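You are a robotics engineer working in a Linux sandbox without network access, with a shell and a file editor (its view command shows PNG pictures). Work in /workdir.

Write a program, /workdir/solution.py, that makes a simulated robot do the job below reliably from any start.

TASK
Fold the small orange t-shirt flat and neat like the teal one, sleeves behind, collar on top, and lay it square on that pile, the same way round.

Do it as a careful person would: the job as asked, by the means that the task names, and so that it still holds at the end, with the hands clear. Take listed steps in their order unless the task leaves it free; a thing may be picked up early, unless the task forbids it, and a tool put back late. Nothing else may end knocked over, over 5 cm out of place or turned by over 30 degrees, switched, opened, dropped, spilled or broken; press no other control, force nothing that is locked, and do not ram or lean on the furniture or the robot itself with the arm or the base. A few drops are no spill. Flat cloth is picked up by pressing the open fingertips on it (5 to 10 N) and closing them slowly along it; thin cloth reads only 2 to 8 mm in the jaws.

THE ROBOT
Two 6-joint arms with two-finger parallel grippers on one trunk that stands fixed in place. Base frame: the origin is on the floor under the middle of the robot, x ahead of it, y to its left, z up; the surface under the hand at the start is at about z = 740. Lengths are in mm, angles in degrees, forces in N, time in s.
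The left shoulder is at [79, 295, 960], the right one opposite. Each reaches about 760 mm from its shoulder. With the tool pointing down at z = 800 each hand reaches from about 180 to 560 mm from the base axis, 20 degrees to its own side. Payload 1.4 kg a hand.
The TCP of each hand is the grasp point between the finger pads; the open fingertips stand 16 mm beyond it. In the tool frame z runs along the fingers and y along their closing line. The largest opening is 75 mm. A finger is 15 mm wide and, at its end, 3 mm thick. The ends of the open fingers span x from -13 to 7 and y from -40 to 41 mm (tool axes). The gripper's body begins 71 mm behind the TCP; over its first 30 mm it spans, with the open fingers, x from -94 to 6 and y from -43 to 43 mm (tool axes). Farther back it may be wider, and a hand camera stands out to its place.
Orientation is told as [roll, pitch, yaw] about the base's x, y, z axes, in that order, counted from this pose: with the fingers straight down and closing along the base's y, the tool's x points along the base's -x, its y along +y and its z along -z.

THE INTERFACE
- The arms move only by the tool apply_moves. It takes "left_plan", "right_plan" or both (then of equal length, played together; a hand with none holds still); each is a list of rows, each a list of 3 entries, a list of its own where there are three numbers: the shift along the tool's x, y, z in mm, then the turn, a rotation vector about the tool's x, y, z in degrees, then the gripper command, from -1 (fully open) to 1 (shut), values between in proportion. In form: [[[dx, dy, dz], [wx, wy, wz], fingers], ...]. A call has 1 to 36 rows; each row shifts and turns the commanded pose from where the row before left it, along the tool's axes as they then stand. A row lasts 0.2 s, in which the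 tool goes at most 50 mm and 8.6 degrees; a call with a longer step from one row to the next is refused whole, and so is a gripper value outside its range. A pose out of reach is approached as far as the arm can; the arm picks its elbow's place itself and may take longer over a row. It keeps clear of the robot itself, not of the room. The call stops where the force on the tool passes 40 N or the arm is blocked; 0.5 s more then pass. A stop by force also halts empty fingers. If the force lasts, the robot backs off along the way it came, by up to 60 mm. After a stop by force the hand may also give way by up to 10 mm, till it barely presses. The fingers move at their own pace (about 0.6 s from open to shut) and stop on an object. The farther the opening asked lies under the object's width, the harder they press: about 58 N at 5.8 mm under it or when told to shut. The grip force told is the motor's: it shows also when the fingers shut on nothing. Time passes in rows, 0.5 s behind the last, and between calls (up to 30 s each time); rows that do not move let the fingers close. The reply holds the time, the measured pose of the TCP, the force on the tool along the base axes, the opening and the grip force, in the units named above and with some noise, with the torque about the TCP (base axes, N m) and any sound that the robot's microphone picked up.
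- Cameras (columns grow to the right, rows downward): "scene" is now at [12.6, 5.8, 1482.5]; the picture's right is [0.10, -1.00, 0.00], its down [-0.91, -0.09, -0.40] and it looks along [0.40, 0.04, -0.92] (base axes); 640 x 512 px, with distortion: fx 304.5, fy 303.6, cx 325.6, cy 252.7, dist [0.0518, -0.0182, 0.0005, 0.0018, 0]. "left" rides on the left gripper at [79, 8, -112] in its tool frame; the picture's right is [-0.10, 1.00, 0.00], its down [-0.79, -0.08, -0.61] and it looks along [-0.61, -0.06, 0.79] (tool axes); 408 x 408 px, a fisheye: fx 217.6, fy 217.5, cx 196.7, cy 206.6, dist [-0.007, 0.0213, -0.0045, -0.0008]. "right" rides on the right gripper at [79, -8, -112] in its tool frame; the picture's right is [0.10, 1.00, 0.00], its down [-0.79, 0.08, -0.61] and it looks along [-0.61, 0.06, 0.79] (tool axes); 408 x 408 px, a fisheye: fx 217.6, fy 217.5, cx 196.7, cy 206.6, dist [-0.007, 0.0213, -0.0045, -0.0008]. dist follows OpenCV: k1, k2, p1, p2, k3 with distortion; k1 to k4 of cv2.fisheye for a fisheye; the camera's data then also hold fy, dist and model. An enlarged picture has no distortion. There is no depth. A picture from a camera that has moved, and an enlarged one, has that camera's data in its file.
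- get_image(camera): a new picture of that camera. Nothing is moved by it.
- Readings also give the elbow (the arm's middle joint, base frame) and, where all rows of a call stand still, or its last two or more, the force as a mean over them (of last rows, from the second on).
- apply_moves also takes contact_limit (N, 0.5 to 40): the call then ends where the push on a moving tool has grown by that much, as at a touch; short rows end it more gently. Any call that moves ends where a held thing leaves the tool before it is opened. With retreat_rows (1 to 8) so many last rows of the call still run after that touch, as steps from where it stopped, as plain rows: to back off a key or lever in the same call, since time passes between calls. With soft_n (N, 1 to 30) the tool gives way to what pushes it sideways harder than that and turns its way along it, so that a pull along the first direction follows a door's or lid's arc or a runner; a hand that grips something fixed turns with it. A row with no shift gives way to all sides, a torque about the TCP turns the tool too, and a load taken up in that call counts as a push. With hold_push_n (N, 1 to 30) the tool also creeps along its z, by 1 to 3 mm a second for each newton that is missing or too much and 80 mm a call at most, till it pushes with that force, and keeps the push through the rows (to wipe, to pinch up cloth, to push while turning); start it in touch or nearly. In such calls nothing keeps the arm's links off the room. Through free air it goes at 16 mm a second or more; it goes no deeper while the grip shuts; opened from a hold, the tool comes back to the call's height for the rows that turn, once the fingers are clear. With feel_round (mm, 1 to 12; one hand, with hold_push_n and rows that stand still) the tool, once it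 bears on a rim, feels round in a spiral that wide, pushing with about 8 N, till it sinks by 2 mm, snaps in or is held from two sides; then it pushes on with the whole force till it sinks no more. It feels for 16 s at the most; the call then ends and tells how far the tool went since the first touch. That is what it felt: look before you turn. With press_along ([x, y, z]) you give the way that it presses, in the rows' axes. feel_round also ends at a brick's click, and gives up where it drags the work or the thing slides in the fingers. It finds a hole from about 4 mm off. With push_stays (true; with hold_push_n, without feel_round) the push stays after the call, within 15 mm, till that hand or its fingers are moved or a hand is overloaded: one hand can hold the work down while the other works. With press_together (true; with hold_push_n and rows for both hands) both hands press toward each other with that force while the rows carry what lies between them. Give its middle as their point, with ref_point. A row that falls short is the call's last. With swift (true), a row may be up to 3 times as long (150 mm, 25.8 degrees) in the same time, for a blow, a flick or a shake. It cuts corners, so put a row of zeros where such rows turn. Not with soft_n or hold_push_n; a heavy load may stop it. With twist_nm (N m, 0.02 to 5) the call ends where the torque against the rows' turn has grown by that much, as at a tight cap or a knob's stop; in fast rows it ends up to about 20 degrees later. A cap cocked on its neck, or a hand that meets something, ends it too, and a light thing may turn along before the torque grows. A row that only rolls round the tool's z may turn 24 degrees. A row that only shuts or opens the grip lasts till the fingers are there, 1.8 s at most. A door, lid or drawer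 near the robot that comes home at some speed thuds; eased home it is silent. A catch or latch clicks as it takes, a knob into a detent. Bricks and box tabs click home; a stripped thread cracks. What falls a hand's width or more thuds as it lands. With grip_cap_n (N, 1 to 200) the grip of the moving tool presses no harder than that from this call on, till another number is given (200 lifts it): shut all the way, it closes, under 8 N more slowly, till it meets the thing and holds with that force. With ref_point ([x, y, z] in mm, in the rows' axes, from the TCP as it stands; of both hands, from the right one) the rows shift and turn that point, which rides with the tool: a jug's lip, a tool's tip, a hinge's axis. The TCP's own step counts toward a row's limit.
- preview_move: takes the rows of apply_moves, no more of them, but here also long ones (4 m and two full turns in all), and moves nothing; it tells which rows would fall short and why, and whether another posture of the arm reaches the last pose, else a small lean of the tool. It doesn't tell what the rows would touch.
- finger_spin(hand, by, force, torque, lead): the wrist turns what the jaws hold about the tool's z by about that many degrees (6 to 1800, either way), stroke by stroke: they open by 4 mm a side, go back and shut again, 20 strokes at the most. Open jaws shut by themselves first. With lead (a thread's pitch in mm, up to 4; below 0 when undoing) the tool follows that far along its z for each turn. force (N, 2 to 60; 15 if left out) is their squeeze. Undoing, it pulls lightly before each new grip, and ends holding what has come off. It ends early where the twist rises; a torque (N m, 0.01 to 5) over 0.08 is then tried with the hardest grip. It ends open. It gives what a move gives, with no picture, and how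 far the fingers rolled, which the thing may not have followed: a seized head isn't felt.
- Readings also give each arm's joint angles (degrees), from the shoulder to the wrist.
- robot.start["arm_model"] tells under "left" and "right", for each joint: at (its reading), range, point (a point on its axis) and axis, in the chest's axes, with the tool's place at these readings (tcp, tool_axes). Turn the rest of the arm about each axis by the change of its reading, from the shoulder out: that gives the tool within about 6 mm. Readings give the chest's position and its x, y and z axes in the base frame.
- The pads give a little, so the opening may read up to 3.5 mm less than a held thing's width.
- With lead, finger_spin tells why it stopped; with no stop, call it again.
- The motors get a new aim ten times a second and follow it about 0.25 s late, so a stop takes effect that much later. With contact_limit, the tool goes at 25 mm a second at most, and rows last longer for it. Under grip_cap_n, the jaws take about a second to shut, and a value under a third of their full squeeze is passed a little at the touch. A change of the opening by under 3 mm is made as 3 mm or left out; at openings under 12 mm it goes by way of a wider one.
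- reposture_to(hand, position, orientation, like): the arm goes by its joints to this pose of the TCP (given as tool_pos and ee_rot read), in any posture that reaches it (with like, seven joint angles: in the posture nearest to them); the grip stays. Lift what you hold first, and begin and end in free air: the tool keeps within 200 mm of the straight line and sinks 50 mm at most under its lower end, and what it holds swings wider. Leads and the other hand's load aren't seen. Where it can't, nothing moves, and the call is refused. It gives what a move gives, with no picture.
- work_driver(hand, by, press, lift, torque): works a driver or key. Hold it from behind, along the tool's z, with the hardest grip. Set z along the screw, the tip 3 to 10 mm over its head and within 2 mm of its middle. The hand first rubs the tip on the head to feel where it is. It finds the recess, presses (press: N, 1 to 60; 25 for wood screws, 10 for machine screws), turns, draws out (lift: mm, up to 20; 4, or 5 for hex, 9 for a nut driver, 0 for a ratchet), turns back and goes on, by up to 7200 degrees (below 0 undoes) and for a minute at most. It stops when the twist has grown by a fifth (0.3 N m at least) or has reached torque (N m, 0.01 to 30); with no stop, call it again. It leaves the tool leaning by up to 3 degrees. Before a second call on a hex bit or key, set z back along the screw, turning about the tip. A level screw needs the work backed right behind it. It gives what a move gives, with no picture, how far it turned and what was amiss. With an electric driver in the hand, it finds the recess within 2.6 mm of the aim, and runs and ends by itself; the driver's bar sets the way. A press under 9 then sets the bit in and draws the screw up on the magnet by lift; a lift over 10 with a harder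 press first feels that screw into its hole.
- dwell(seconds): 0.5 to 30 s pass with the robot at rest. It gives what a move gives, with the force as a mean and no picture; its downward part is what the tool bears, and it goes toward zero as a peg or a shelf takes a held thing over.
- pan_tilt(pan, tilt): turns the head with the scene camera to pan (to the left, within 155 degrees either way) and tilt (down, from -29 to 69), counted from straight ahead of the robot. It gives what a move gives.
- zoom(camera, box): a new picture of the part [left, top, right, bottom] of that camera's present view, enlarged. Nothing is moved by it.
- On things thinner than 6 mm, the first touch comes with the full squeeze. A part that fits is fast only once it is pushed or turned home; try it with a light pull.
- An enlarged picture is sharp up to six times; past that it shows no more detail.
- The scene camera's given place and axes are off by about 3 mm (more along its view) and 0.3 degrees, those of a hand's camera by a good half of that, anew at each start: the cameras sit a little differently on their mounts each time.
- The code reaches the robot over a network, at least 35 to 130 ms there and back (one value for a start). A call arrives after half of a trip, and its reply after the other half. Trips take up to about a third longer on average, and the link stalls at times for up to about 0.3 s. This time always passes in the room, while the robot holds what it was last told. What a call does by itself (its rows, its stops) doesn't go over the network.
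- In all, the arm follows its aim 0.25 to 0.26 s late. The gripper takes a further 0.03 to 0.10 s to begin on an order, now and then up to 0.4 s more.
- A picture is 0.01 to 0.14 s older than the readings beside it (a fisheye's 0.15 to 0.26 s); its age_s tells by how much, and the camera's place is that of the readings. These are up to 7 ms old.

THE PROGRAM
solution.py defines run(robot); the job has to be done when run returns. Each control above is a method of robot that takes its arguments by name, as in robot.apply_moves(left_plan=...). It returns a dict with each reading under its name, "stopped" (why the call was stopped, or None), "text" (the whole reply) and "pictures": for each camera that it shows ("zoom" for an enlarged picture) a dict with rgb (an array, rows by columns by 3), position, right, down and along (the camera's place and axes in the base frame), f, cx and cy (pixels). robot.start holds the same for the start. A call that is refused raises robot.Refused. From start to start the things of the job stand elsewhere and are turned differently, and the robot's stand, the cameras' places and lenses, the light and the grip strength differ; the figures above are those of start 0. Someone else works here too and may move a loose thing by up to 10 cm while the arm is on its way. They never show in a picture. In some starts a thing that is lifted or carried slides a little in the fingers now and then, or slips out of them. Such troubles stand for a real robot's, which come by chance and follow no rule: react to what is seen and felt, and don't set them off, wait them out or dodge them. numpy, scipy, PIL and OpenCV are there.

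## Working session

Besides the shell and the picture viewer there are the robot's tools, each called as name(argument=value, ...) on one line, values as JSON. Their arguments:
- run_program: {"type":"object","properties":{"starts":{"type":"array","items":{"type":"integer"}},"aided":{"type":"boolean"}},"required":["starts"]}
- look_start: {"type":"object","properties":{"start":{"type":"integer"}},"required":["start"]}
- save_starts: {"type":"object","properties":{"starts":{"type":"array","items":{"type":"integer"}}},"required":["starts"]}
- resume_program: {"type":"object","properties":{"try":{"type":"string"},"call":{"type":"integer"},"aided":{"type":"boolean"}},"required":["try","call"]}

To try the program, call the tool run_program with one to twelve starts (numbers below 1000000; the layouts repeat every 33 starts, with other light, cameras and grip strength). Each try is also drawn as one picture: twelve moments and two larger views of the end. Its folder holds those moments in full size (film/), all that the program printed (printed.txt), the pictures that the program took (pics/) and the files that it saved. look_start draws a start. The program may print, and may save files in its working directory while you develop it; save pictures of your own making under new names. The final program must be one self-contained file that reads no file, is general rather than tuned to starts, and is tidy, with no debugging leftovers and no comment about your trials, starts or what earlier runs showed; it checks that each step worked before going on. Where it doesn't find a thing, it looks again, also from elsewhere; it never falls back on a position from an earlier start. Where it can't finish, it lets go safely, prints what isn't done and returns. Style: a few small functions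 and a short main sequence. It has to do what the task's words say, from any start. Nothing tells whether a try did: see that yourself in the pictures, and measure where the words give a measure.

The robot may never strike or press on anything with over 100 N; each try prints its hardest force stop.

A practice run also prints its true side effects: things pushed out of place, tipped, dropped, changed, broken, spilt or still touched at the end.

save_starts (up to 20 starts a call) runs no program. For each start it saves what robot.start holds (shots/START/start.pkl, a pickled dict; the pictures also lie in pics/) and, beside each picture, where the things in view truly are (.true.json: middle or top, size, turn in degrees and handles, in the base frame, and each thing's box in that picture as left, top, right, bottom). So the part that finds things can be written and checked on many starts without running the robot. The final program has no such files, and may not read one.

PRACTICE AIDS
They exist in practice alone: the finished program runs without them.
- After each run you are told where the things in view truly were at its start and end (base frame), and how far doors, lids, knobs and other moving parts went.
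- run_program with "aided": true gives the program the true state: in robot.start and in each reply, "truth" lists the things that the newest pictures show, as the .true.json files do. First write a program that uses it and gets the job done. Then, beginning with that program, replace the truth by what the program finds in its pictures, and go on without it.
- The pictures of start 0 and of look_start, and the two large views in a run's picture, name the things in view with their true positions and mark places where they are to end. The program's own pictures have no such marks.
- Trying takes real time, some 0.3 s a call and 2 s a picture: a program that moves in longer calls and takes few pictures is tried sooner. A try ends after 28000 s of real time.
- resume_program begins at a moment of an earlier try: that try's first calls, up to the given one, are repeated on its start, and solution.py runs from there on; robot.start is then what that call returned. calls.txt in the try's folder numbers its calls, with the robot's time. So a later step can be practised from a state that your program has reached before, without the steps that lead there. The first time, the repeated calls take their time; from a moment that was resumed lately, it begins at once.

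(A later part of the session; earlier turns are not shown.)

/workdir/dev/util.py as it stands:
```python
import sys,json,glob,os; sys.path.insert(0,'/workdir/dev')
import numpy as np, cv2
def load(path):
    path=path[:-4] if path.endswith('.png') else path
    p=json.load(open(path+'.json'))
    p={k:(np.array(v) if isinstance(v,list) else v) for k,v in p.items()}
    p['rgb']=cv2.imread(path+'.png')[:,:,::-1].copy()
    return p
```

```bash
cd /workdir && cat dev/core.py
```

```text
from functools import partial

import cv2
import numpy as np
from scipy.ndimage import binary_dilation, binary_erosion, binary_opening, distance_transform_edt
from scipy.optimize import least_squares
from scipy.spatial import cKDTree
from scipy.spatial.transform import Rotation

HANDS = ("left", "right")
SIDE = {"left": 1, "right": -1}
SHOULDER = {"left": np.array([60.0, 300.0, 960.0]), "right": np.array([60.0, -300.0, 960.0])}
TABLE = 740.0
UP = np.array([0.0, 0.0, 1.0])
DOWN = np.diag([-1.0, 1.0, -1.0])
TIP = 16.0
OPENING = 33.0

# Half of the shirt's outline: (distance from the hem, distance from the middle line).
PATTERN = [(0, 166), (263, 166), (247, 204), (337, 259), (400, 165), (440, 67), (450, 54), (439, 30), (435, 0)]
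LENGTH = 450.0


class Trouble(Exception):
    """A step did not work and cannot be mended."""


# ---------------------------------------------------------------- geometry

def unit(deg):
    return np.array([np.cos(np.radians(deg)), np.sin(np.radians(deg)), 0.0])


def normed(vectors):
    return vectors / np.maximum(np.linalg.norm(vectors, axis=-1, keepdims=True), 1e-9)


def heading(vec):
    return np.degrees(np.arctan2(vec[1], vec[0]))


def wrap(deg):
    return (deg + 180) % 360 - 180


def turn(axis, deg):
    return Rotation.from_rotvec(np.asarray(axis, float) * np.radians(deg)).as_matrix()


def tool(yaw, pitch=0.0, roll=0.0):
    """Tool axes; pitch points the fingers along the heading yaw, roll to the left of it."""
    return turn(UP, yaw) @ turn([1, 0, 0], roll) @ turn([0, 1, 0], -pitch) @ DOWN


class Frame:
    """Axes on the table: s runs toward a garment's collar, v to the left of that."""

    def __init__(self, origin, angle):
        self.origin, self.angle = np.array([origin[0], origin[1], TABLE]), angle
        self.s, self.v = unit(angle), unit(angle + 90)

    def at(self, s, v, z=0.0):
        return self.origin + np.multiply(s, self.s) + v * self.v + z * UP

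    def local(self, points):
        d = np.asarray(points)[..., :2] - self.origin[:2]
        return np.stack([d @ self.s[:2], d @ self.v[:2]], -1)


def joints(hand, tip, axes):
    """Stretch (mm) of the arm and its joint angles for a fingertip pose."""
    x, z = axes[:, 0], axes[:, 2]
    wrist = tip - 182.4 * z - 43.7 * x - SHOULDER[hand]
    out, side = unit(heading(wrist)), unit(heading(wrist) + 90)
    pitch = np.arctan2(z @ out, -z[2])
    r, h = wrist @ out - 20 - 74 * np.sin(pitch), wrist[2] + 74 * np.cos(pitch)
    bend = np.arccos(np.clip((r * r + h * h - 264.0 ** 2 - 252.3 ** 2) / (2 * 264.0 * 252.3), -1, 1))
    upper = np.arctan2(r, h) - np.arctan2(252.3 * np.sin(bend), 264.0 + 252.3 * np.cos(bend))
    elbow = bend + np.radians(13.8)
    rest = -out * np.cos(pitch) - UP * np.sin(pitch)
    spin = np.arctan2(np.cross(x, rest) @ z, rest @ x)
    return np.hypot(r, h), np.degrees([upper, elbow, np.pi - pitch - upper - elbow, np.arcsin(z @ side), spin])


def margin(hand, tip, axes):
    """How far a pose lies inside the arm's limits; negative when it is out of reach."""
    stretch, q = joints(hand, tip, axes)
    return min((510 - stretch) / 2, *(np.array([118, 172, 88, 88, 118]) - np.abs(q)))


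def lean(hand, tip, axes, about=None):
    """The axes, leaned outward (about a given line, if any) and twisted as little as is needed to reach the point."""
    side = unit(heading(tip - SHOULDER[hand]) - 90)
    about = side if about is None else about * np.sign(about @ side)
    options = []
    for angle in range(0, 71, 2):
        leaned = turn(about, angle) @ axes
        spin = joints(hand, tip, leaned)[1][-1]
        options.append(leaned @ turn(UP, spin - np.clip(spin, -112, 112)))
        if margin(hand, tip, options[-1]) >= 4:
            break
    return max(options, key=lambda o: margin(hand, tip, o))


# ---------------------------------------------------------------- seeing

def project(pic, points):
    d = np.asarray(points, float) - pic["position"]
    depth = np.maximum(d @ pic["along"], 1.0)
    x, y = d @ pic["right"] / depth, d @ pic["down"] / depth
    k = pic.get("dist")
    if pic.get("model") == "fisheye":
        r = np.hypot(x, y) + 1e-9
        t = np.arctan(r)
        scale = t * (1 + k[0] * t ** 2 + k[1] * t ** 4 + k[2] * t ** 6 + k[3] * t ** 8) / r
        x, y = x * scale, y * scale
    elif k is not None:
        r2 = np.minimum(x * x + y * y, 3.0)
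        scale = 1 + k[0] * r2 + k[1] * r2 ** 2 + k[4] * r2 ** 3
        x, y = (x * scale + 2 * k[2] * x * y + k[3] * (r2 + 2 * x * x),
                y * scale + k[2] * (r2 + 2 * y * y) + 2 * k[3] * x * y)
    return np.stack([pic["f"] * x + pic["cx"], pic.get("fy", pic["f"]) * y + pic["cy"]], -1)


def sight_lines(pic, pixels):
    """Directions in which a hand's camera sees these pixels."""
    lens = np.array([[pic["f"], 0, pic["cx"]], [0, pic["fy"], pic["cy"]], [0, 0, 1.0]])
    flat = cv2.fisheye.undistortPoints(pixels[None].astype(float), lens, np.array(pic["dist"], float))[0]
    return normed(flat @ np.array([pic["right"], pic["down"]]) + pic["along"])


def balanced(pic):
    """The picture, smoothed and freed of its colour cast."""
    rgb = cv2.GaussianBlur(pic["rgb"].astype(np.float32), (0, 0), 0.7)
    pale = rgb.min(2)
    return rgb * (200 / rgb[pale >= np.percentile(pale, 90)].mean(0))


def colours_at(pic, points):
    uv = project(pic, points).astype(np.float32)
    return cv2.remap(balanced(pic), uv[..., 0], uv[..., 1], cv2.INTER_LINEAR)


def top_view(pic, centre, half, height, step=1.0):
    """The picture as seen from above on a level plane; rows run along x, columns along y."""
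    offsets = np.arange(-half, half + step / 2, step)
    x, y = np.meshgrid(centre[0] + offsets, centre[1] + offsets, indexing="ij")
    return colours_at(pic, np.dstack([x, y, np.full_like(x, TABLE + height)]))


def colour_mask(rgb, colour):
    r, g, b = np.moveaxis(rgb, -1, 0)
    if colour == "orange":
        return ((r - g) > 0.15 * (r + g) + 2) & ((r - b) > 0.25 * (r + b))
    return ((g - r) > 0.2 * (r + g) + 2) & (b > 0.7 * g)


def outline(pic, colour, centre, half, height, step=1.0):
    """Outline (base x, y) of the largest patch of that colour, or None."""
    mask = colour_mask(top_view(pic, centre, half, height, step), colour).astype(np.uint8)
    mask = cv2.morphologyEx(mask, cv2.MORPH_OPEN, np.ones((3, 3), np.uint8))
    mask = cv2.morphologyEx(mask, cv2.MORPH_CLOSE, np.ones((5, 5), np.uint8))
    found = max(cv2.findContours(mask, cv2.RETR_EXTERNAL, cv2.CHAIN_APPROX_NONE)[0], key=cv2.contourArea, default=None)
    if found is None or cv2.contourArea(found) * step ** 2 < 3000:
        return None
    return found[:, 0, ::-1] * step - half + np.asarray(centre[:2], float)


def pattern(v_low=-300.0, v_high=300.0, s_low=0.0):
    """Points along the outline that the shirt has when it is folded at these lines."""
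    half = np.array([(0, 0)] + PATTERN, float)
    corners = np.vstack([half, half[-2::-1] * [1, -1]])
    mask = np.zeros((480, 600), np.uint8)
    cv2.fillPoly(mask, [np.int32(corners[:, ::-1] + [300, 10])], 1)
    mask[:, :int(300 + v_low)] = mask[:, int(301 + v_high):] = mask[:int(10 + s_low)] = 0
    return cv2.findContours(mask, cv2.RETR_EXTERNAL, cv2.CHAIN_APPROX_NONE)[0][0][:, 0, ::-1] - [10.0, 300.0]


def fit(model, points, angles):
    """The frame that lays the model outline best on the points, and the mean gap left."""
    tree, points, results = cKDTree(model), points[::3], []
    for angle in angles:
        frame = Frame(points.mean(0) - turn(UP, angle)[:2, :2] @ model.mean(0), angle)
        for _ in range(40):
            gap, nearest = tree.query(frame.local(points))
            weight = 1 / (1 + (gap / 8) ** 2)
            a, b = (p - np.average(p, 0, weight) for p in (model[nearest], points))
            angle = np.degrees(np.arctan2(weight @ (a[:, 0] * b[:, 1] - a[:, 1] * b[:, 0]), weight @ (a * b).sum(1)))
            frame = Frame(np.average(points - model[nearest] @ turn(UP, angle)[:2, :2].T, 0, weight), angle)
        results.append((frame, gap.mean()))
    return min(results, key=lambda r: r[1])


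def edge(local, axis, sign, low, high):
    """Offset and slope of the outline's outermost side along that axis, between low and high on the other."""
    other = local[:, 1 - axis]
    spots = [x for x in np.arange(low, high + 1, 6.0) if np.any(np.abs(other - x) < 3)]
    if len(spots) < 4:
        raise Trouble("an edge of the cloth is not where it should be")
    reach = [sign * np.max(sign * local[np.abs(other - x) < 3, axis]) for x in spots]
    return np.poly1d(np.polyfit(spots, reach, 1))


# ---------------------------------------------------------------- moving

class Arms:
    """Moves the fingertips through absolute poses and keeps track of what was commanded."""

    PARK = {"left": (np.array([270.0, 440.0, 980.0]), tool(25)), "right": (np.array([130.0, -600.0, 980.0]), tool(-70))}

    def __init__(self, robot):
        self.robot, self.reply = robot, robot.start
        self.aim = {h: self.pose(h) for h in HANDS}
        self.opening = {h: self.width(h) if self.width(h) > 30 or self.reply[h + "_gripper_force"] < 5 else 0.0 for h in HANDS}
        self.scene, self.seen, self.astray = None, {}, set()
        self.drift, self.drifts = np.zeros(2), {h: [] for h in HANDS}

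    def pose(self, hand):
        axes = Rotation.from_euler("xyz", self.reply[hand + "_ee_rot"], degrees=True).as_matrix() @ DOWN
        return np.array(self.reply[hand + "_tool_pos"]) + TIP * axes[:, 2], axes

    def width(self, hand):
        return self.reply[hand + "_grip_width"]

    def rows(self, hand, count, tip, axes, opening=None):
        start, now = self.aim[hand]
        spin = Rotation.from_matrix(now.T @ axes).as_rotvec() / count
        self.opening[hand] = self.opening[hand] if opening is None else opening
        grip, rows = float(np.clip(1 - self.opening[hand] / 37.5, -1, 1)), []
        for _ in range(count):
            then = now @ Rotation.from_rotvec(spin).as_matrix()
            shift = (tip - start) / count - TIP * (then[:, 2] - now[:, 2])
            rows.append([(now.T @ shift).tolist(), np.degrees(spin).tolist(), grip])
            now = then
        self.aim[hand] = (np.array(tip, float), axes)
        return rows

    def move(self, paths, step=45.0, **options):
        """paths: for each hand a list of (fingertip, axes[, opening]). False if the move was stopped."""
        plans, pace = {h: [] for h in paths}, 3 if options.get("swift") else 1
        for goals in zip(*paths.values()):
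            count = 1
            for hand, (tip, axes, *_) in zip(paths, goals):
                swing = np.degrees(Rotation.from_matrix(self.aim[hand][1].T @ axes).magnitude())
                count = max(count, int(np.ceil(max(np.linalg.norm(tip - self.aim[hand][0]) / step, swing / 8.4) / pace)))
            for hand, goal in zip(paths, goals):
                plans[hand] += self.rows(hand, count, *goal)
        for i in range(0, max(map(len, plans.values())), 36):
            self.reply = self.robot.apply_moves(**{h + "_plan": p[i:i + 36] for h, p in plans.items()}, **options)
            if self.reply["stopped"] or "out of reach" in self.reply["text"]:
                self.aim.update({h: self.pose(h) for h in paths})
                self.astray.update(paths)
                return False
        return True

    def shift(self, shifts, step=45.0, **options):
        return self.move({h: [(self.aim[h][0] + d, self.aim[h][1])] for h, d in shifts.items()}, step, **options)

    def draw(self, shifts, step, about=None):
        """Like shift, but the hands lean as far as the way asks for."""
        ends = {h: self.aim[h][0] + d for h, d in shifts.items()}
        return self.move({h: [(p, lean(h, p, self.aim[h][1], about))] for h, p in ends.items()}, step)

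    def grip(self, hands, opening):
        """Opens or shuts the jaws and waits for them."""
        self.move({h: [(*self.aim[h], opening)] * (1 if opening else 2) for h in hands}, grip_cap_n=30)

    def holding(self, hands=HANDS):
        return min(self.width(h) for h in hands) > 1.3

    def press(self, hands, firm):
        """Lowers the fingertips onto the work till the soft joints have given way by a set amount."""
        self.shift({h: UP * (TABLE - 2 - self.aim[h][0][2]) for h in hands}, step=12)
        self.bear(hands, firm)
        self.bear(hands, firm)

    def bear(self, hands, firm):
        """Presses the hands down farther where they bear too lightly."""
        give = {h: firm * (2 + np.linalg.norm((self.aim[h][0] - SHOULDER[h])[:2]) / 25) for h in hands}
        more = {h: give[h] - (self.pose(h)[0][2] - self.aim[h][0][2]) for h in hands}
        if max(more.values()) >= 2:
            self.shift({h: -UP * max(more[h], 0) for h in hands}, step=12)

    def lift(self, hands, height):
        """Raises the fingertips that much above where they bear."""
        self.shift({h: UP * (self.pose(h)[0][2] + height - self.aim[h][0][2]) for h in hands})

    def leave(self, hands=HANDS, height=100.0):
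        """Takes the hands straight up and out of the camera's view."""
        self.draw({h: UP * max(TABLE + height - self.aim[h][0][2], 1.0) for h in hands}, 30)
        self.swing({h: self.PARK[h] for h in hands})
        for hand in sorted(self.astray.intersection(hands)):
            tip, axes = self.aim[hand] = self.PARK[hand]
            angles = Rotation.from_matrix(axes @ DOWN).as_euler("xyz", degrees=True)
            self.reply = self.robot.reposture_to(hand=hand, position=list(tip - TIP * axes[:, 2]), orientation=list(angles))
            self.astray.remove(hand)

    def swing(self, goals, opening=None):
        """Takes the hands through free air to the poses, each on a curve round its own shoulder."""
        paths = {}
        for hand, (tip, axes) in goals.items():
            (a, start), base = self.aim[hand], SHOULDER[hand]
            polar = np.array([[np.linalg.norm((p - base)[:2]), heading(p - base), p[2] - base[2]] for p in (a, tip)])
            spin = Rotation.from_matrix((turn(UP, -polar[0, 1]) @ start).T @ turn(UP, -polar[1, 1]) @ axes).as_rotvec()
            paths[hand] = []
            for t in (0.25, 0.5, 0.75, 1.0):
                r, bearing, z = polar[0] + t * (polar[1] - polar[0])
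                p = base + r * unit(bearing) + z * UP
                o = turn(UP, bearing - polar[0, 1]) @ start @ Rotation.from_rotvec(t * spin).as_matrix()
                paths[hand].append((p, lean(hand, p, o), opening[hand] if isinstance(opening, dict) else opening))
        return self.move(paths)

    def approach(self, poses, opening, height):
        """Brings the fingertips from above to that height over the poses; False if stopped or if the work was moved."""
        if not self.swing({h: (p + 100 * UP, axes) for h, (p, axes) in poses.items()}, opening) or self.disturbed():
            return False
        return self.move({h: [(p + height * UP, lean(h, p + height * UP, axes, axes[:, 1]))] for h, (p, axes) in poses.items()})

    def disturbed(self):
        """Whether a garment that was looked at since the last approach now shows well outside its place."""
        pic, half, step, strays = self.picture("scene"), 400, 4.0, 0
        while self.seen:
            colour, (points, height) = self.seen.popitem()
            now, before = (colour_mask(top_view(p, points.mean(0), half, height, step), colour) for p in (pic, self.scene))
            known = [np.int32(np.round((points - points.mean(0) + half) / step))[:, ::-1].copy()]
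            away = step * distance_transform_edt(cv2.fillPoly(np.ones(now.shape, np.uint8), known, 0))
            strays += binary_opening(now & ~before & (away > 8) & (away < 60), np.ones((3, 3))).sum()
        if strays: DBG("strays %d" % strays)
        return strays > 40

    def picture(self, camera):
        return self.robot.get_image(camera=camera)["pictures"][camera]

    def close_up(self, centre, half, height=0.0):
        self.scene = self.scene or self.picture("scene")
        uv = project(self.scene, [[centre[0] + i, centre[1] + j, TABLE + height] for i in (-half, half) for j in (-half, half)])
        box = np.clip([uv.min(0), uv.max(0)], 0, np.array(self.scene["rgb"].shape[1::-1]) - 1)
        return self.robot.zoom(camera="scene", box=[int(x) for x in box.ravel()])["pictures"]["zoom"]


def find(arms, colour, height):
    """Outline of the garment of that colour, from a wide and a close look, shifted to where the hands have found things."""
    arms.drift = np.mean([np.mean(d, 0) if d else np.zeros(2) for d in arms.drifts.values()], 0)
    for pan in (None, 20, -35, -5):
        if pan is not None:
            arms.robot.pan_tilt(pan=pan, tilt=62)
        arms.scene = arms.picture("scene")
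        rough = outline(arms.scene, colour, (500, -100), 750, height, step=4.0)
        if rough is not None:
            centre, half = (rough.max(0) + rough.min(0)) / 2, np.ceil(np.ptp(rough, axis=0).max() / 2 + 30)
            fine = outline(arms.close_up(centre, half, height), colour, centre, half, height)
            if fine is not None:
                arms.seen[colour] = (fine, height)
                return fine + arms.drift
    raise Trouble(f"the {colour} shirt is not in view")


def hand_error(pic, tip, points):
    """Shift and turn from the read to the true pose of a hand that stands on the flat shirt, or None.

    They are those that lay the cloth's border in the hand's own picture best on its known outline."""
    rgb, block = balanced(pic), np.ones((3, 3))
    cloth = binary_opening(colour_mask(rgb, "orange"), block)
    hidden = binary_dilation(binary_opening(~cloth & (rgb.mean(2) < 75), block), block, iterations=4)
    border = np.argwhere(cloth & ~binary_erosion(cloth, block, border_value=1) & ~hidden)[::2, ::-1]
    if len(border) < 30:
        return None
    lines, model = sight_lines(pic, border), np.c_[points - tip[:2], np.zeros(len(points))]

    def gaps(error):
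        tilt = Rotation.from_rotvec(error[2:], degrees=True)
        rays, known = tilt.apply(lines), normed(model - tilt.apply(pic["position"] - tip) - [*error[:2], 0])
        normals = normed(np.cross(np.roll(known, 4, 0), np.roll(known, -4, 0)))
        return pic["f"] * np.sum(rays * normals[cKDTree(known).query(rays)[1]], 1)

    def cost(error, scale):
        gap = gaps(error)
        return np.append(gap / (1 + (gap / scale) ** 2) ** 0.3, 0.3 * error[2:])

    error = np.zeros(5)
    for scale in (15, 5, 1.5):
        error = least_squares(cost, error, args=(scale,), max_nfev=20).x
    if np.mean(np.abs(gaps(error)) < 3) < 0.7 or np.linalg.norm(error[:2]) > 35:
        return None
    return np.append(error[:2], 0), Rotation.from_rotvec(error[2:], degrees=True).as_matrix()


def cloth_end(pic, tip, line):
    """How far the cloth reaches along that line from between the fingertips, by the hand's own picture, or None."""
    along, up = np.meshgrid(np.arange(-16.0, 40), np.arange(-4.0, 8))
    seen = colours_at(pic, tip + along[..., None] * line - up[..., None] * np.asarray(pic["down"]))
    cloth = binary_opening(colour_mask(seen, "orange"), np.ones((2, 2)))
    return along[cloth].max() if cloth.any() else None
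```

```bash
cd /workdir && cat dev/steps.py
```

```text
# ---------------------------------------------------------------- folding

def half_width(s):
    """Half the width of the folded strip; it tapers, since the collar end spreads when it is turned over."""
    return np.interp(s, [0, LENGTH], CFG["half"])


def slide(arms, frame, goal, spots, points, spread, low):
    """Presses both hands on the shirt and slides it from one frame to the other, keeping its outline beyond low."""
    swing, middle = wrap(goal.angle - frame.angle), np.mean(spots, 0)
    start, end = frame.at(*middle), goal.at(*middle)
    shares = np.linspace(0, 1, int(max(abs(swing) / 7, np.linalg.norm(end - start) / 25, 2)) + 2)
    centres = [start + t * (end - start) for t in shares]
    for t, centre in zip(shares[1:], centres[1:]):
        centre[:2] = np.maximum(centre[:2], low - ((points - start[:2]) @ turn(UP, swing * t)[:2, :2].T).min(0))
    paths = {}
    for hand, spot in zip(HANDS, spots):
        arm = frame.at(*spot) - start
        tips = [c + turn(UP, swing * t) @ (arm + spread * min(4 * t, 1) * unit(heading(arm))) for c, t in zip(centres, shares)]
        yaw = heading(tips[len(tips) // 2] - SHOULDER[hand]) - swing / 2
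        paths[hand] = [(p, lean(hand, p, tool(yaw + swing * t))) for p, t in zip(tips, shares)]
    if arms.approach({h: p[0] for h, p in paths.items()}, 0, 35):
        arms.press(HANDS, CFG["firm"])
        DBG("slide")
        for i in range(1, len(shares), 4):
            arms.move({h: [(np.append(p[:2], arms.aim[h][0][2]), axes) for p, axes in path[i:i + 4]] for h, path in paths.items()})
            if i + 4 < len(shares):
                arms.bear(HANDS, CFG["firm"])
        lag = {h: (arms.aim[h][0] - arms.pose(h)[0]) * [1, 1, 0] for h in HANDS}
        arms.shift(lag, step=20)
        DBG("slid")
        arms.shift({h: 30 * UP - lag[h] for h in HANDS}, step=20)
    arms.leave()


def survey(arms, model, angles):
    """The frame and outline of the orange shirt, if it has the shape of the model, else None."""
    points = find(arms, "orange", 3 if np.ptp(model[:, 1]) > 250 else 7)
    frame, gap = fit(model, points, angles)
    REPORT(frame, points, gap)
    return (frame, points) if gap < 9 else None


def bring(arms, model, goal, spots, spread, low):
    """Slides the shirt till it lies at the goal, with the hands at these spots of it; gives its frame and outline."""
    angles = range(0, 360, 30) if spots is None else range(-15, 136, 30)
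    for attempt in range(5):
        seen = survey(arms, model, angles)
        if seen is None:
            raise Trouble("the shirt does not lie as it should for the next fold")
        frame, points = seen
        swing = wrap(goal.angle - frame.angle)
        if max(abs(swing) / 7, np.linalg.norm(frame.at(225, 0) - goal.at(225, 0)) / 30) < (1 if attempt < 3 else 1.7):
            return seen
        across = 140 * unit(90 - swing / 2 - frame.angle)[:2]
        slide(arms, frame, goal, spots or [(245, 0) + across, (245, 0) - across], points, spread, low)
    raise Trouble("the shirt could not be slid into place")


def by_outline(arms, hand, spot, points):
    """What a hand on the flat shirt lacks to its spot, and the slope of its closing line."""
    tip, axes = arms.pose(hand)
    error = hand_error(arms.picture(hand), tip, points)
    if error is None:
        return spot - tip, 0.0
    arms.drifts[hand].append(arms.drift - error[0][:2])
    return spot - tip - error[0], (error[1] @ axes)[2, 1] if hand == "left" else 0.0


def by_edge(arms, hand, spot, outward, reach):
    """What a hand lacks along its closing line for the cloth to reach so far toward its outer finger."""
    tip, axes = arms.pose(hand)
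    line = axes[:, 1] * np.sign(axes[:, 1] @ outward[hand])
    seen = cloth_end(arms.picture(hand), tip, line)
    return line * ((spot - tip) @ line if seen is None else np.clip(seen - reach, -12, 12)), 0.0


def pinch(arms, poses, height, firm, guide):
    """Sets the open fingertips level on the cloth, as the guide corrects them, and pinches it up.

    Gives each hand's offset from its pose, or None if a hand holds nothing."""
    if not arms.approach(poses, OPENING, height + 15):
        return None
    aims = {h: (2 * p - arms.pose(h)[0], arms.aim[h][1]) for h, (p, _) in poses.items()}
    for last in (False, False, True):
        arms.move({h: [(np.append(p[:2], arms.aim[h][0][2]), axes)] for h, (p, axes) in aims.items()})
        arms.press(list(aims), firm)
        errors, aims = {h: guide(arms, h, poses[h][0]) for h in aims}, {}
        DBG("pressed %s" % {h: m[:2].round().tolist() + [float(round(np.degrees(t), 1))] for h, (m, t) in errors.items()})
        for hand, (miss, slope) in errors.items():
            tip, axes = arms.aim[hand]
            if not last and (np.linalg.norm(miss[:2]) > 3.5 or abs(slope) > 0.022):
                aims[hand] = (tip + miss, turn(np.cross(UP, axes[:, 1]), np.degrees(slope)) @ axes)
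        if not aims:
            break
        arms.lift(aims, height)
    offsets = {h: (arms.pose(h)[0] - p) * [1, 1, 0] for h, (p, _) in poses.items()}
    for hand in HANDS:
        arms.grip([hand], 0)
        if not arms.holding([hand]):
            break
    else:
        DBG("shut")
        arms.lift(HANDS, 14)
    DBG("lifted %s" % arms.drift.round(1))
    if arms.holding():
        return offsets
    arms.grip(HANDS, OPENING)


def arc(start, end, rise, count, roundness=2.0):
    """Points on an arch from start to end: a flattened half circle, or more pointed if less round."""
    turns = np.linspace(0, np.pi, count + 1)[1:]
    heights = rise * (1 - np.abs(np.cos(turns)) ** roundness) ** (1 / roundness) + 8 * (turns < 2)
    return [start + (end - start) * (1 - np.cos(t)) / 2 + z * UP for t, z in zip(turns, heights)]


def lay_over(arms, paths, wipes, about=None):
    """Takes the pinched cloth along the paths and wipes it off the fingers; after an early slip lays it back."""
    over = arms.move(paths)
    if not over:
        reached = int(np.argmin([np.linalg.norm(p - arms.pose("left")[0]) for p, _ in paths["left"]]))
        over = reached > len(paths["left"]) / 2
        arms.move({h: path[reached:] if over else path[reached::-1] for h, path in paths.items()})
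    DBG("over")
    arms.grip(HANDS, 14 if over else OPENING)
    if over:
        arms.draw(wipes, 15, about)
    return over


def fold_side(arms, frame, points, side, attempt):
    """Folds one side over with its sleeve, a hand at the hem and a hand at the cuff."""
    local = frame.local(points)
    seam = side * edge(local, 1, side, 15, 90)(14)
    hem = edge(local, 0, -1, *sorted((side * 110, side * 155)))(side * 150)
    depth = np.max(side * local[:, 1]) - CFG['cuff']
    cuff = local[side * local[:, 1] > depth, 0]
    spots = {"left": ((cuff.min() + cuff.max()) / 2, depth), "right": (hem + 14, seam - 9)}
    poses, paths = {}, {}
    for hand, (s, v) in spots.items():
        line = half_width(s) if side > 0 else 2 * half_width(s) - edge(local, 1, 1, 20, 400)(s)
        height = 18 if side < 0 and hand == "left" else 14
        start, end = frame.at(s, side * (v - OPENING / 2)), frame.at(s, side * (2 * (line + 7) - v + OPENING), height)
        tips = [start] + arc(start, end, 0.7 * (v - OPENING - line), 12)
        axes = max((tool(frame.angle + a) for a in (0, 180)), key=lambda o: min(margin(hand, p, o) for p in tips))
        poses[hand], *paths[hand] = [(p + 3 * axes[:, 0], axes) for p in tips]
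    offsets = pinch(arms, poses, 16, CFG["hard"] + 0.12 * attempt, partial(by_outline, points=points))
    if offsets is None:
        return False
    paths = {h: [(p + offsets[h], lean(h, p + offsets[h], axes, frame.s)) for p, axes in paths[h]] for h in HANDS}
    return lay_over(arms, paths, {"left": -side * 60 * frame.v, "right": -side * CFG["wipe"] * frame.v}, frame.s)


def fold_collar(arms, frame, points, attempt):
    """Takes the strip by its shoulders and folds the collar half over onto the hem half."""
    V = CFG["collar"]
    local = frame.local(points)
    line = (edge(local, 0, -1, -70, 70)(0) + LENGTH - 20) / 2
    poses, paths, wipes, outward = {}, {}, {}, {}
    for hand, side in SIDE.items():
        out = unit(side * 50)[:2]
        inner = np.array([427, edge(local, 1, side, 330, 410)(415)]) - out * (OPENING + 1)
        start = frame.at(*inner + out * OPENING / 2)
        end = frame.at(2 * line - inner[0] + V["short"], inner[1] + side * V["taut"], 26)
        path = []
        for t in np.linspace(0, 1, 21):
            p = start + (end - start) * (1 - np.cos(np.pi * t)) / 2 + UP * 0.8 * (inner[0] - line) * np.sin(np.pi * t)
            p = p + frame.v * V["skew"] * np.interp(t, [0, 0.45, 0.7, 1], [0, 1, 1, 0])
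            yaw = frame.angle - side * np.interp(t, [0, 0.5, 1], [40, 90, 110])
            towards = frame.angle - side * np.interp(t, [0, 0.4], [40, 90])
            axes = turn(unit(towards - 90), 34) @ tool(yaw)
            axes = lean(hand, p, axes, None if t else axes[:, 1])
            path.append((p + 3 * axes[:, 0], axes))
        (tip, axes), *paths[hand] = path
        poses[hand] = (tip - 9 * frame.s + side * 3 * frame.v, axes)
        wipes[hand], outward[hand] = -40 * unit(frame.angle - side * 35), unit(frame.angle + side * 50)
    guide = partial(by_edge, outward=outward, reach=V["reach"] + 2 * attempt)
    return pinch(arms, poses, 22, 0.9, guide) is not None and lay_over(arms, paths, wipes)


def fold(arms, name, how, *place):
    """Brings the shirt into place and makes a fold; looks and tries again where the cloth was not taken."""
    for attempt in range(4):
        done = how(arms, *bring(arms, *place), attempt=attempt)
        arms.leave()
        if done:
            return
    raise Trouble(f"the {name} is not folded over")


# ---------------------------------------------------------------- stacking

def rectangle(points, near=0.0):
    """Frame at the middle of a folded shirt, its s pointing roughly along the heading near, and its size."""
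    frame = Frame(points.mean(0), near + (cv2.minAreaRect(points.astype(np.float32))[2] - near + 45) % 90 - 45)
    left, right = (edge(frame.local(points), 1, side, -65, 75) for side in (1, -1))
    frame = Frame(frame.at(0, (left(0) + right(0)) / 2), frame.angle + np.degrees(np.arctan((left[1] + right[1]) / 2)))
    local = frame.local(points)
    return Frame(frame.at((local[:, 0].max() + local[:, 0].min()) / 2, 0), frame.angle), np.ptp(local, axis=0)


def push_pose(tip, yaw):
    """Pose of the right hand, as upright as it can be, with the flat side of its fingers to a thing behind that heading."""
    options = [(abs(tilt) + 3 * abs(roll), tool(yaw, tilt, roll)) for tilt in range(-20, 21, 5) for roll in range(-30, 31, 3)]
    axes = min(options, key=lambda o: o[0] + 20 * max(0, 4 - margin("right", tip, o[1])))[1]
    return tip, axes


def push(arms, pile, goal):
    """Pushes the pile toward the goal, with both open fingers at the foot of one of its long sides."""
    most = abs(goal.origin[1] - pile.origin[1]) / 3
    swing = np.clip(goal.angle - pile.angle, -most, most)
    along, aside = Frame(pile.origin, pile.angle + swing / 2).local(goal.origin)
    way = np.sign(aside if abs(aside) > 15 else -400 - pile.origin[1])
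    along += 0.5 * way * swing - 5
    ahead = max(abs(aside), abs(aside) / 2 + (abs(along) > 30) * min(abs(along), 60), 1)
    across = -way * np.clip(1.3 * along, -0.6 * ahead, 0.6 * ahead)
    spot = np.clip(-(across * 95 + 95 ** 2 * np.radians(swing)) / ahead, -60, 60)
    midway, path = Frame(pile.origin, pile.angle + 90 * way + swing / 2), []
    for t, gap, z in [(0, 40, 10)] + [(t, 0, 10) for t in np.linspace(0, 1, 7)] + [(1, 35, 22)]:
        frame = Frame(midway.at(t * ahead, t * across), pile.angle + 90 * way + t * swing)
        path.append(push_pose(frame.at(-95 - gap, spot, z), frame.angle + 180))
    opening = 11 / max(11 / 75, *(abs(axes[2, 1]) for _, axes in path))
    print("push", way, round(ahead), round(across), round(spot), round(swing), "open", round(opening), "z", path[0][1][:, 2].round(2), path[1][1][:, 2].round(2), path[-1][1][:, 2].round(2))
    if arms.approach({"right": path[0]}, opening, 25):
        sag = (arms.aim["right"][0] - arms.pose("right")[0])[2]
        path = [(tip + UP * (sag + abs(axes[2, 1]) * opening / 4), axes) for tip, axes in path]
        if arms.move({"right": path[:2]}, step=10):
            DBG("beside")
            arms.move({"right": path[2:-1]}, step=CFG["pace"])
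            DBG("pushed")
            arms.draw({"right": path[-1][0] - path[-2][0]}, 15)
    arms.leave(["right"], 150)


def spare(pile):
    """How far a pile lies inside the region where both hands can lay a shirt on it, clear of the packet."""
    stretch = np.linalg.norm((pile.at(95, 72) - SHOULDER["left"])[:2])
    twist = pile.angle - heading(pile.at(-125, -72) - SHOULDER["right"])
    return min(700 - stretch, 3 * (40 - twist), pile.origin[0] - 365, -105 - max(pile.at(s, 95)[1] for s in (-115, 115)))


def workplace(pile, pushes):
    """The place within that region to which the pile is pushed most easily, or None if it lies there."""
    def effort(work):
        along, aside = Frame(pile.origin, (pile.angle + work.angle) / 2).local(work.origin)
        swing, room = abs(work.angle - pile.angle), spare(work)
        hard = 20 * max(0, swing - abs(aside) / 4) + 10 * max(0, abs(along) - abs(aside) / 3)
        return abs(aside) + 4 * abs(along) + 2 * swing + hard + 15 * max(0, 22 - room) + 100 * max(0, 8 - room)

    if spare(pile) < -4 * pushes:
        return min((Frame((x, y), a) for x in range(360, 541, 10) for y in range(-340, -199, 10) for a in range(-16, 21, 4)), key=effort)


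def way_home(home, pile, pushes):
    """Where to push the pile so that it lies at home again, or None if it does."""
    if np.linalg.norm(pile.origin - home.origin) > 26 + 3 * pushes or abs(pile.angle - home.angle) > 18:
        return Frame(home.origin, home.angle + 0.2 * (pile.angle - home.angle))


def move_pile(arms, colour, height, goal):
    """Pushes the pile, topped by the shirt of that colour, till goal asks for no more; gives that shirt's frame and size."""
    near = 0
    for pushes in range(7):
        frame, size = rectangle(find(arms, colour, height), near)
        place = goal(frame, pushes)
        print(colour, frame.origin.round(), round(frame.angle, 1), size.round(), place and ("goal", place.origin[:2].round(), round(place.angle)))
        if place is None:
            return frame, size
        push(arms, frame, place)
        near = place.angle
    raise Trouble("the pile could not be pushed into place")


def corner_pose(hand, tip, angle, inward):
    """Pose of a hand on a corner of the packet's fold: closing across the fold, leaning away from the other hand."""
    side = 1 if hand == "left" else -1
    options = [(abs(a) + b + c, turn(unit(angle - 90), b) @ tool(angle - side * (90 - c), inward + a))
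               for a in range(-12, 13, 3) for b in range(0, 31, 5) for c in (0, 10, 20)]
    axes = min(options, key=lambda o: o[0] + 20 * max(0, 4 - margin(hand, tip, o[1])))[1]
    return tip + 3 * axes[:, 0], axes


def carry(arms, points, pile, length, attempt):
    """Takes the packet by the corners of its fold and draws it up onto the pile, its collar end trailing."""
    V = CFG["two"]
    box, size = rectangle(points)
    print("packet", box.origin.round(), round(box.angle, 1), size.round())
    if size[0] > length + 50:
        raise Trouble("the shirt is not folded in half")
    local = box.local(points)
    crease = edge(local, 0, 1, -70, 70)
    left, right = (edge(local, 1, side, 30, 95)(95) - side * inset for side, inset in zip((1, -1), V["inset"]))
    spots = {h: box.at(crease(v) - V["reach"] - 2, v) for h, v in zip(HANDS, (left, right))}
    start = Frame((spots["left"] + spots["right"]) / 2, heading(spots["left"] - spots["right"]) - 90)
    end, span = Frame(pile.at(length / 2 - V["short"], 0), pile.angle), (left - right) / 2 + V["taut"]

    def through(frame, way, leans):
        paths = {h: [corner_pose(h, frame.at(s, v + side * span, z), frame.angle, inward) for s, v, z in way]
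                 for h, side, inward in zip(HANDS, (1, -1), leans)}
        return arms.move(paths, step=V["step"]) or not arms.reply["stopped"]

    poses = {h: corner_pose(h, spots[h], box.angle, inward) for h, inward in zip(HANDS, (38, 25))}
    if pinch(arms, poses, 26, 0.95, partial(by_edge, outward=dict.fromkeys(HANDS, box.s), reach=V["reach"] + 3 * attempt)) is None:
        return False
    H = V["h"]
    s, v = end.local(start.at(22 - H, 0))
    behind = [(min(s, 22 - length), min(v, span + 105), H), (min(s, -length), 0, H)]
    laid = through(start, [(-15, 0, 55), (-45, 0, 95), (22 - H, 0, H)], (38, 25)) and through(end, behind, (48, 18))
    DBG("across", zoom=end.at(-200, 0), half=220)
    laid = laid and through(end, [(-160, 0, H), (-100, 0, H), (-35, 0, H), (-17, 0, H - 24), (-5, 0, H - 48), (0, 0, V["z"])], (48, 18))
    DBG("down")
    if not laid:
        arms.draw({h: 70 * end.s + UP * (TABLE + 60 - arms.aim[h][0][2]) for h in HANDS}, 20)
    arms.grip(HANDS, 24)
    arms.draw({h: side * 35 * end.v + 12 * end.s + 12 * UP for h, side in zip(HANDS, (1, -1))}, 12)
    return laid


def stack(arms):
    """Pushes the pile into reach of both hands, lays the packet on it and pushes the pile back to where it was."""
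    home = rectangle(find(arms, "teal", 36))[0]
    top = ("teal", 36)
    try:
        for attempt in range(4):
            pile, size = move_pile(arms, *top, workplace)
            laid = carry(arms, find(arms, "orange", 14), pile, size[0], attempt)
            arms.leave(height=170)
            if laid:
                top = ("orange", 60)
                box = check(arms, pile, size)
                home = Frame(home.at(*pile.local(box.origin)), home.angle + np.clip(box.angle - pile.angle, -8, 8))
                return
        raise Trouble("the folded shirt is not on the pile")
    finally:
        move_pile(arms, *top, partial(way_home, home))


def check(arms, pile, size):
    """Measures the laid shirt against the one under it."""
    points = find(arms, "orange", 60)
    local = pile.local(points)
    box, dims = rectangle(points, pile.angle)
    print("LAID", pile.local(box.origin).round(), round(box.angle - pile.angle, 1), dims.round(), local.min(0).round(), local.max(0).round())
    return box


def run(robot):
    arms = Arms(robot)
    SETUP(arms)
    try:
        robot.pan_tilt(pan=-5, tilt=62)
        arms.leave(height=220)
        clear = find(arms, "teal", 36)[:, 1].max() + 30
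        y, half = max(-175, clear + 20), half_width(LENGTH / 2)
        if CFG["stage"] < 1:
            fold(arms, "first side", partial(fold_side, side=1), pattern(), Frame((495, y), 90), None, 4, (-np.inf, clear))
            fold(arms, "second side", partial(fold_side, side=-1), pattern(v_high=half), Frame((330, y), 90), [(340, 30), (70, 30)], 0, (-np.inf, clear))
        if CFG["stage"] < 2:
            fold(arms, "collar half", fold_collar, pattern(-half, half), Frame((226, 10), -2), [(380, 0), (50, 0)], 2, (215, clear))
        if CFG["stop"]:
            points = find(arms, "orange", 14)
            print("packet", rectangle(points)[1].round())
        else:
            stack(arms)
    except (Trouble, robot.Refused) as trouble:
        print("Not done:", trouble)
        arms.grip(HANDS, OPENING)
        arms.leave()
```

```bash
cd /workdir/dev && cat pin3.py | head -40; python3 pin3.py 062; cat laid.py; cat st.py; cat sq.py; ls ../runs | grep 062
```

```text
import sys,glob,re
for run in sys.argv[1].split(','):
  for d in sorted(glob.glob(f'/workdir/runs/{run}_start*'),key=lambda d:int(d.split('start')[-1])):
    st=1; out=[]
    for l in open(d+'/log.txt'):
        if l.startswith('lifted'): out.append('%s%s'%('?abCK'[min(st,4)],'/'.join(re.findall(r'w([\d.]+)',l))))
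        if l.startswith('over'): st+=1
        if l.startswith('  stopped'): out.append('STOP')
        if l.startswith('packet'): out.append(re.sub(r'[ .]+',' ',l[l.rindex('['):].strip()))
        if l.startswith('LAID'): out.append(re.sub(r' +',' ',l.strip()).replace('. ',' ').replace('.]',']'))
        if l.startswith('Not'): out.append('NOT')
    print(run,d.split('start')[-1].rjust(4),' '.join(o for o in out if len(sys.argv)<3 or o[0] not in sys.argv[2]))
062  172 a2.0/3.4 b3.4/3.7 C3.1/3.1 STOP [228 179 ] K3.7/4.8 LAID [-2 2] 4.8 [221 185] [-110 -91] [113 95]
062  174 a2.5/3.6 b2.9/3.6 C2.9/3.0 [235 172 ] K3.8/4.4 LAID [-10 7] 6.3 [230 180] [-121 -86] [109 98]
062  176 a3.4/3.2 b1.9/1.7 C3.0/2.9 [244 185 ] K2.3/3.8 LAID [-13 12] -1.1 [240 189] [-134 -83] [107 107]
062  177 a2.5/3.7 b2.1/2.8 C1.8/1.8 [240 170 ] K4.4/5.5 LAID [0 2] 0.4 [236 190] [-118 -95] [119 95]
062  182 a2.0/3.5 b0.0/32.9 b3.6/3.5 C2.8/3.4 [231 203 ] K0.0/33.5 [227 203 ] K3.4/5.6 LAID [-2 8] -0.4 [226 205] [-115 -94] [111 111]
062  183 a2.7/3.3 b0.0/33.1 b1.9/3.6 C3.1/3.1 [231 177 ] K1.9/4.3 LAID [-10 4] 2.3 [219 188] [-119 -92] [102 96]
062  184 a2.7/3.7 b2.7/3.1 C2.7/2.7 [250 178 ] K4.1/4.4 LAID [-14 2] 1.9 [246 183] [-137 -90] [110 93]
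062  186 a2.0/3.8 b3.0/3.8 C3.2/2.5 [233 177 ] K3.8/4.8 LAID [-4 4] -1.8 [223 192] [-117 -91] [109 102]
062  188 a2.3/3.9 b3.1/0.0 b2.9/2.1 C1.8/2.9 [235 185 ] K4.4/4.4 LAID [ 4 11] -1.4 [232 199] [-113 -89] [122 108]
062  189 a2.8/3.6 b2.8/3.6 C3.2/2.0 [232 171 ] K6.2/5.0 LAID [-1 7] 1.6 [226 180] [-113 -86] [113 96]
062  192 a1.9/2.4 b2.1/3.4 C3.0/2.5 [231 181 ] K5.2/4.5 LAID [-6 10] -1.8 [230 187] [-122 -84] [111 104]
062  196 a2.0/3.4 b2.8/3.4 NOT
# usage: laid.py out run starts : packet before the carry, during the crossing, and as laid
from util import *
from core import *
import re
out,run=sys.argv[1],sys.argv[2]
size=int(sys.argv[4]) if len(sys.argv)>4 else 310
def view(f,h,tag):
    p=load(f)
    d=p['along']; d=d+p['right']*(p['rgb'].shape[1]/2-p['cx'])/p['f']+p['down']*(p['rgb'].shape[0]/2-p['cy'])/p['f']; c=p['position']+d*(740+h-p['position'][2])/d[2]
    o=outline(p,'orange',c,330,h,2.0)
    if o is None: return np.zeros((size,size,3),np.uint8)
    (cx,cy),_,a=cv2.minAreaRect(o.astype(np.float32)); a=(a+45)%90-45
    F=Frame((cx,cy),a); half=155
    g=np.linspace(half,-half,size); s,v=np.meshgrid(g,g,indexing='ij')
    P=F.origin+s[...,None]*F.s+v[...,None]*F.v+h*UP
    uv=project(p,P).astype(np.float32)
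    im=cv2.remap(p['rgb'],uv[...,0],uv[...,1],cv2.INTER_LINEAR)[...,::-1].copy()
    k=size/2/half
    cv2.rectangle(im,(int(size/2-94.5*k),int(size/2-114.5*k)),(int(size/2+94.5*k),int(size/2+114.5*k)),(255,0,0),1)
    cv2.putText(im,tag,(3,14),0,0.45,(0,0,0),1,cv2.LINE_AA)
    return im
tiles=[]
for s in sys.argv[3].split(','):
    fs=sorted(glob.glob(f'/workdir/runs/{run}_start{s}/pics/*_zoom.png'))
    info=[]
    for f in fs:
        p=load(f)
        o=outline(p,'orange',(430,-200),520,14,4.0)
        info.append(None if o is None else (o.mean(0),np.ptp(o,axis=0),cv2.contourArea(o.astype(np.float32))))
    pk=[i for i,x in enumerate(info) if x and x[1].max()<290 and abs(x[0][1])<70 and x[2]>30000]
    ld=[i for i,x in enumerate(info) if x and x[1].max()<360 and x[0][1]<-200 and x[2]>38000 and x[0][0]>330 and pk and i>pk[-1]]
    col=[view(fs[pk[-1]],14,s+' packet') if pk else None, view(fs[ld[0]],60,s+' laid') if ld else None, view(fs[-1],60,s+' end')]
    tiles.append(np.vstack([c if c is not None else np.zeros((size,size,3),np.uint8) for c in col]))
cv2.imwrite(f'/workdir/dev/{out}.png',np.hstack(tiles))
# usage: st.py out run starts : the last view of the strip before the collar fold, then the first of the packet
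from util import *
from core import *
out,run=sys.argv[1],sys.argv[2]; k=float(sys.argv[4]) if len(sys.argv)>4 else 0.8
cols=[]
for s in sys.argv[3].split(','):
    fs=sorted(glob.glob(f'/workdir/runs/{run}_start{s}/pics/*_zoom.png')); strip=pk=None
    for f in fs:
        p=load(f); o=outline(p,'orange',(450,0),330,8,3.0)
        if o is None: continue
        e=np.ptp(o,axis=0); c=(o.max(0)+o.min(0))/2
        if e[0]>400 and e[1]<260: strip=p
        d=project(p,np.c_[o,np.full(len(o),754)])
        if d.min()<3 or (d.max(0)>np.array(p['rgb'].shape[1::-1])-4).any(): continue
        if strip and 170<e[0]<300 and 140<e[1]<260 and abs(c[1])<70: pk=p; break
    ims=[]
    for p,(x0,x1),z in ((strip,(700,200),748),(pk,(480,180),754)):
        x,y=np.meshgrid(np.arange(x0,x1,-1/k),np.arange(125,-115,-1/k),indexing='ij')
        if p is None: ims.append(np.zeros(x.shape+(3,),np.uint8)); continue
        uv=project(p,np.dstack([x,y,np.full_like(x,z)])).astype(np.float32)
        im=cv2.remap(p['rgb'],uv[...,0],uv[...,1],cv2.INTER_CUBIC)[...,::-1].astype(float)
        ims.append((im*(190/np.percentile(im,90))).clip(0,255).astype(np.uint8))
    im=np.vstack(ims); cv2.putText(im,s,(3,14),0,0.5,(0,0,0),1,cv2.LINE_AA); cols.append(im)
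n=6
while len(cols)%n: cols.append(np.zeros_like(cols[0]))
cv2.imwrite(f'/workdir/dev/{out}.png',np.vstack([np.hstack(cols[i:i+n]) for i in range(0,len(cols),n)]))
# usage: sq.py out run starts k : every view from the first fold to the strip, turned to the shirt's frame
from util import *
from core import *
out,run=sys.argv[1],sys.argv[2]; k=float(sys.argv[4]); rows=[]
M=[pattern(v_high=84),pattern(-84,84)]
for s in sys.argv[3].split(','):
    row=[]
    for f in sorted(glob.glob(f'/workdir/runs/{run}_start{s}/pics/*_zoom.png')):
        p=load(f); o=outline(p,'orange',(450,0),420,6,2.0)
        if o is None or not 60000<cv2.contourArea(o.astype(np.float32))<135000: continue
        F,g=min((fit(m,o,(0,90)) for m in M),key=lambda r:r[1])
        if g>9: continue
        a,b=np.meshgrid(np.arange(460,-15,-1/k),np.arange(110,-120,-1/k),indexing='ij')
        uv=project(p,F.origin+a[...,None]*F.s+b[...,None]*F.v+6*UP).astype(np.float32)
        im=cv2.remap(p['rgb'],uv[...,0],uv[...,1],cv2.INTER_CUBIC)[...,::-1].astype(float)
        im=(im*(190/np.percentile(im,95))).clip(0,255).astype(np.uint8)
        cv2.putText(im,f'{s} {f[-12:-9]}',(3,14),0,0.5,(0,0,0),1,cv2.LINE_AA); row.append(im)
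    row=row[:2]+row[-2:]; rows.append(np.hstack(row+[row[0]*0]*(4-len(row))))
while len(rows)%3: rows.append(rows[0]*0)
cv2.imwrite(out+'.png',np.vstack([np.hstack(rows[i:i+3]) for i in range(0,len(rows),3)]))
062_start172
062_start174
062_start176
062_start177
062_start182
062_start183
062_start184
062_start186
062_start188
062_start189
062_start192
062_start196
```

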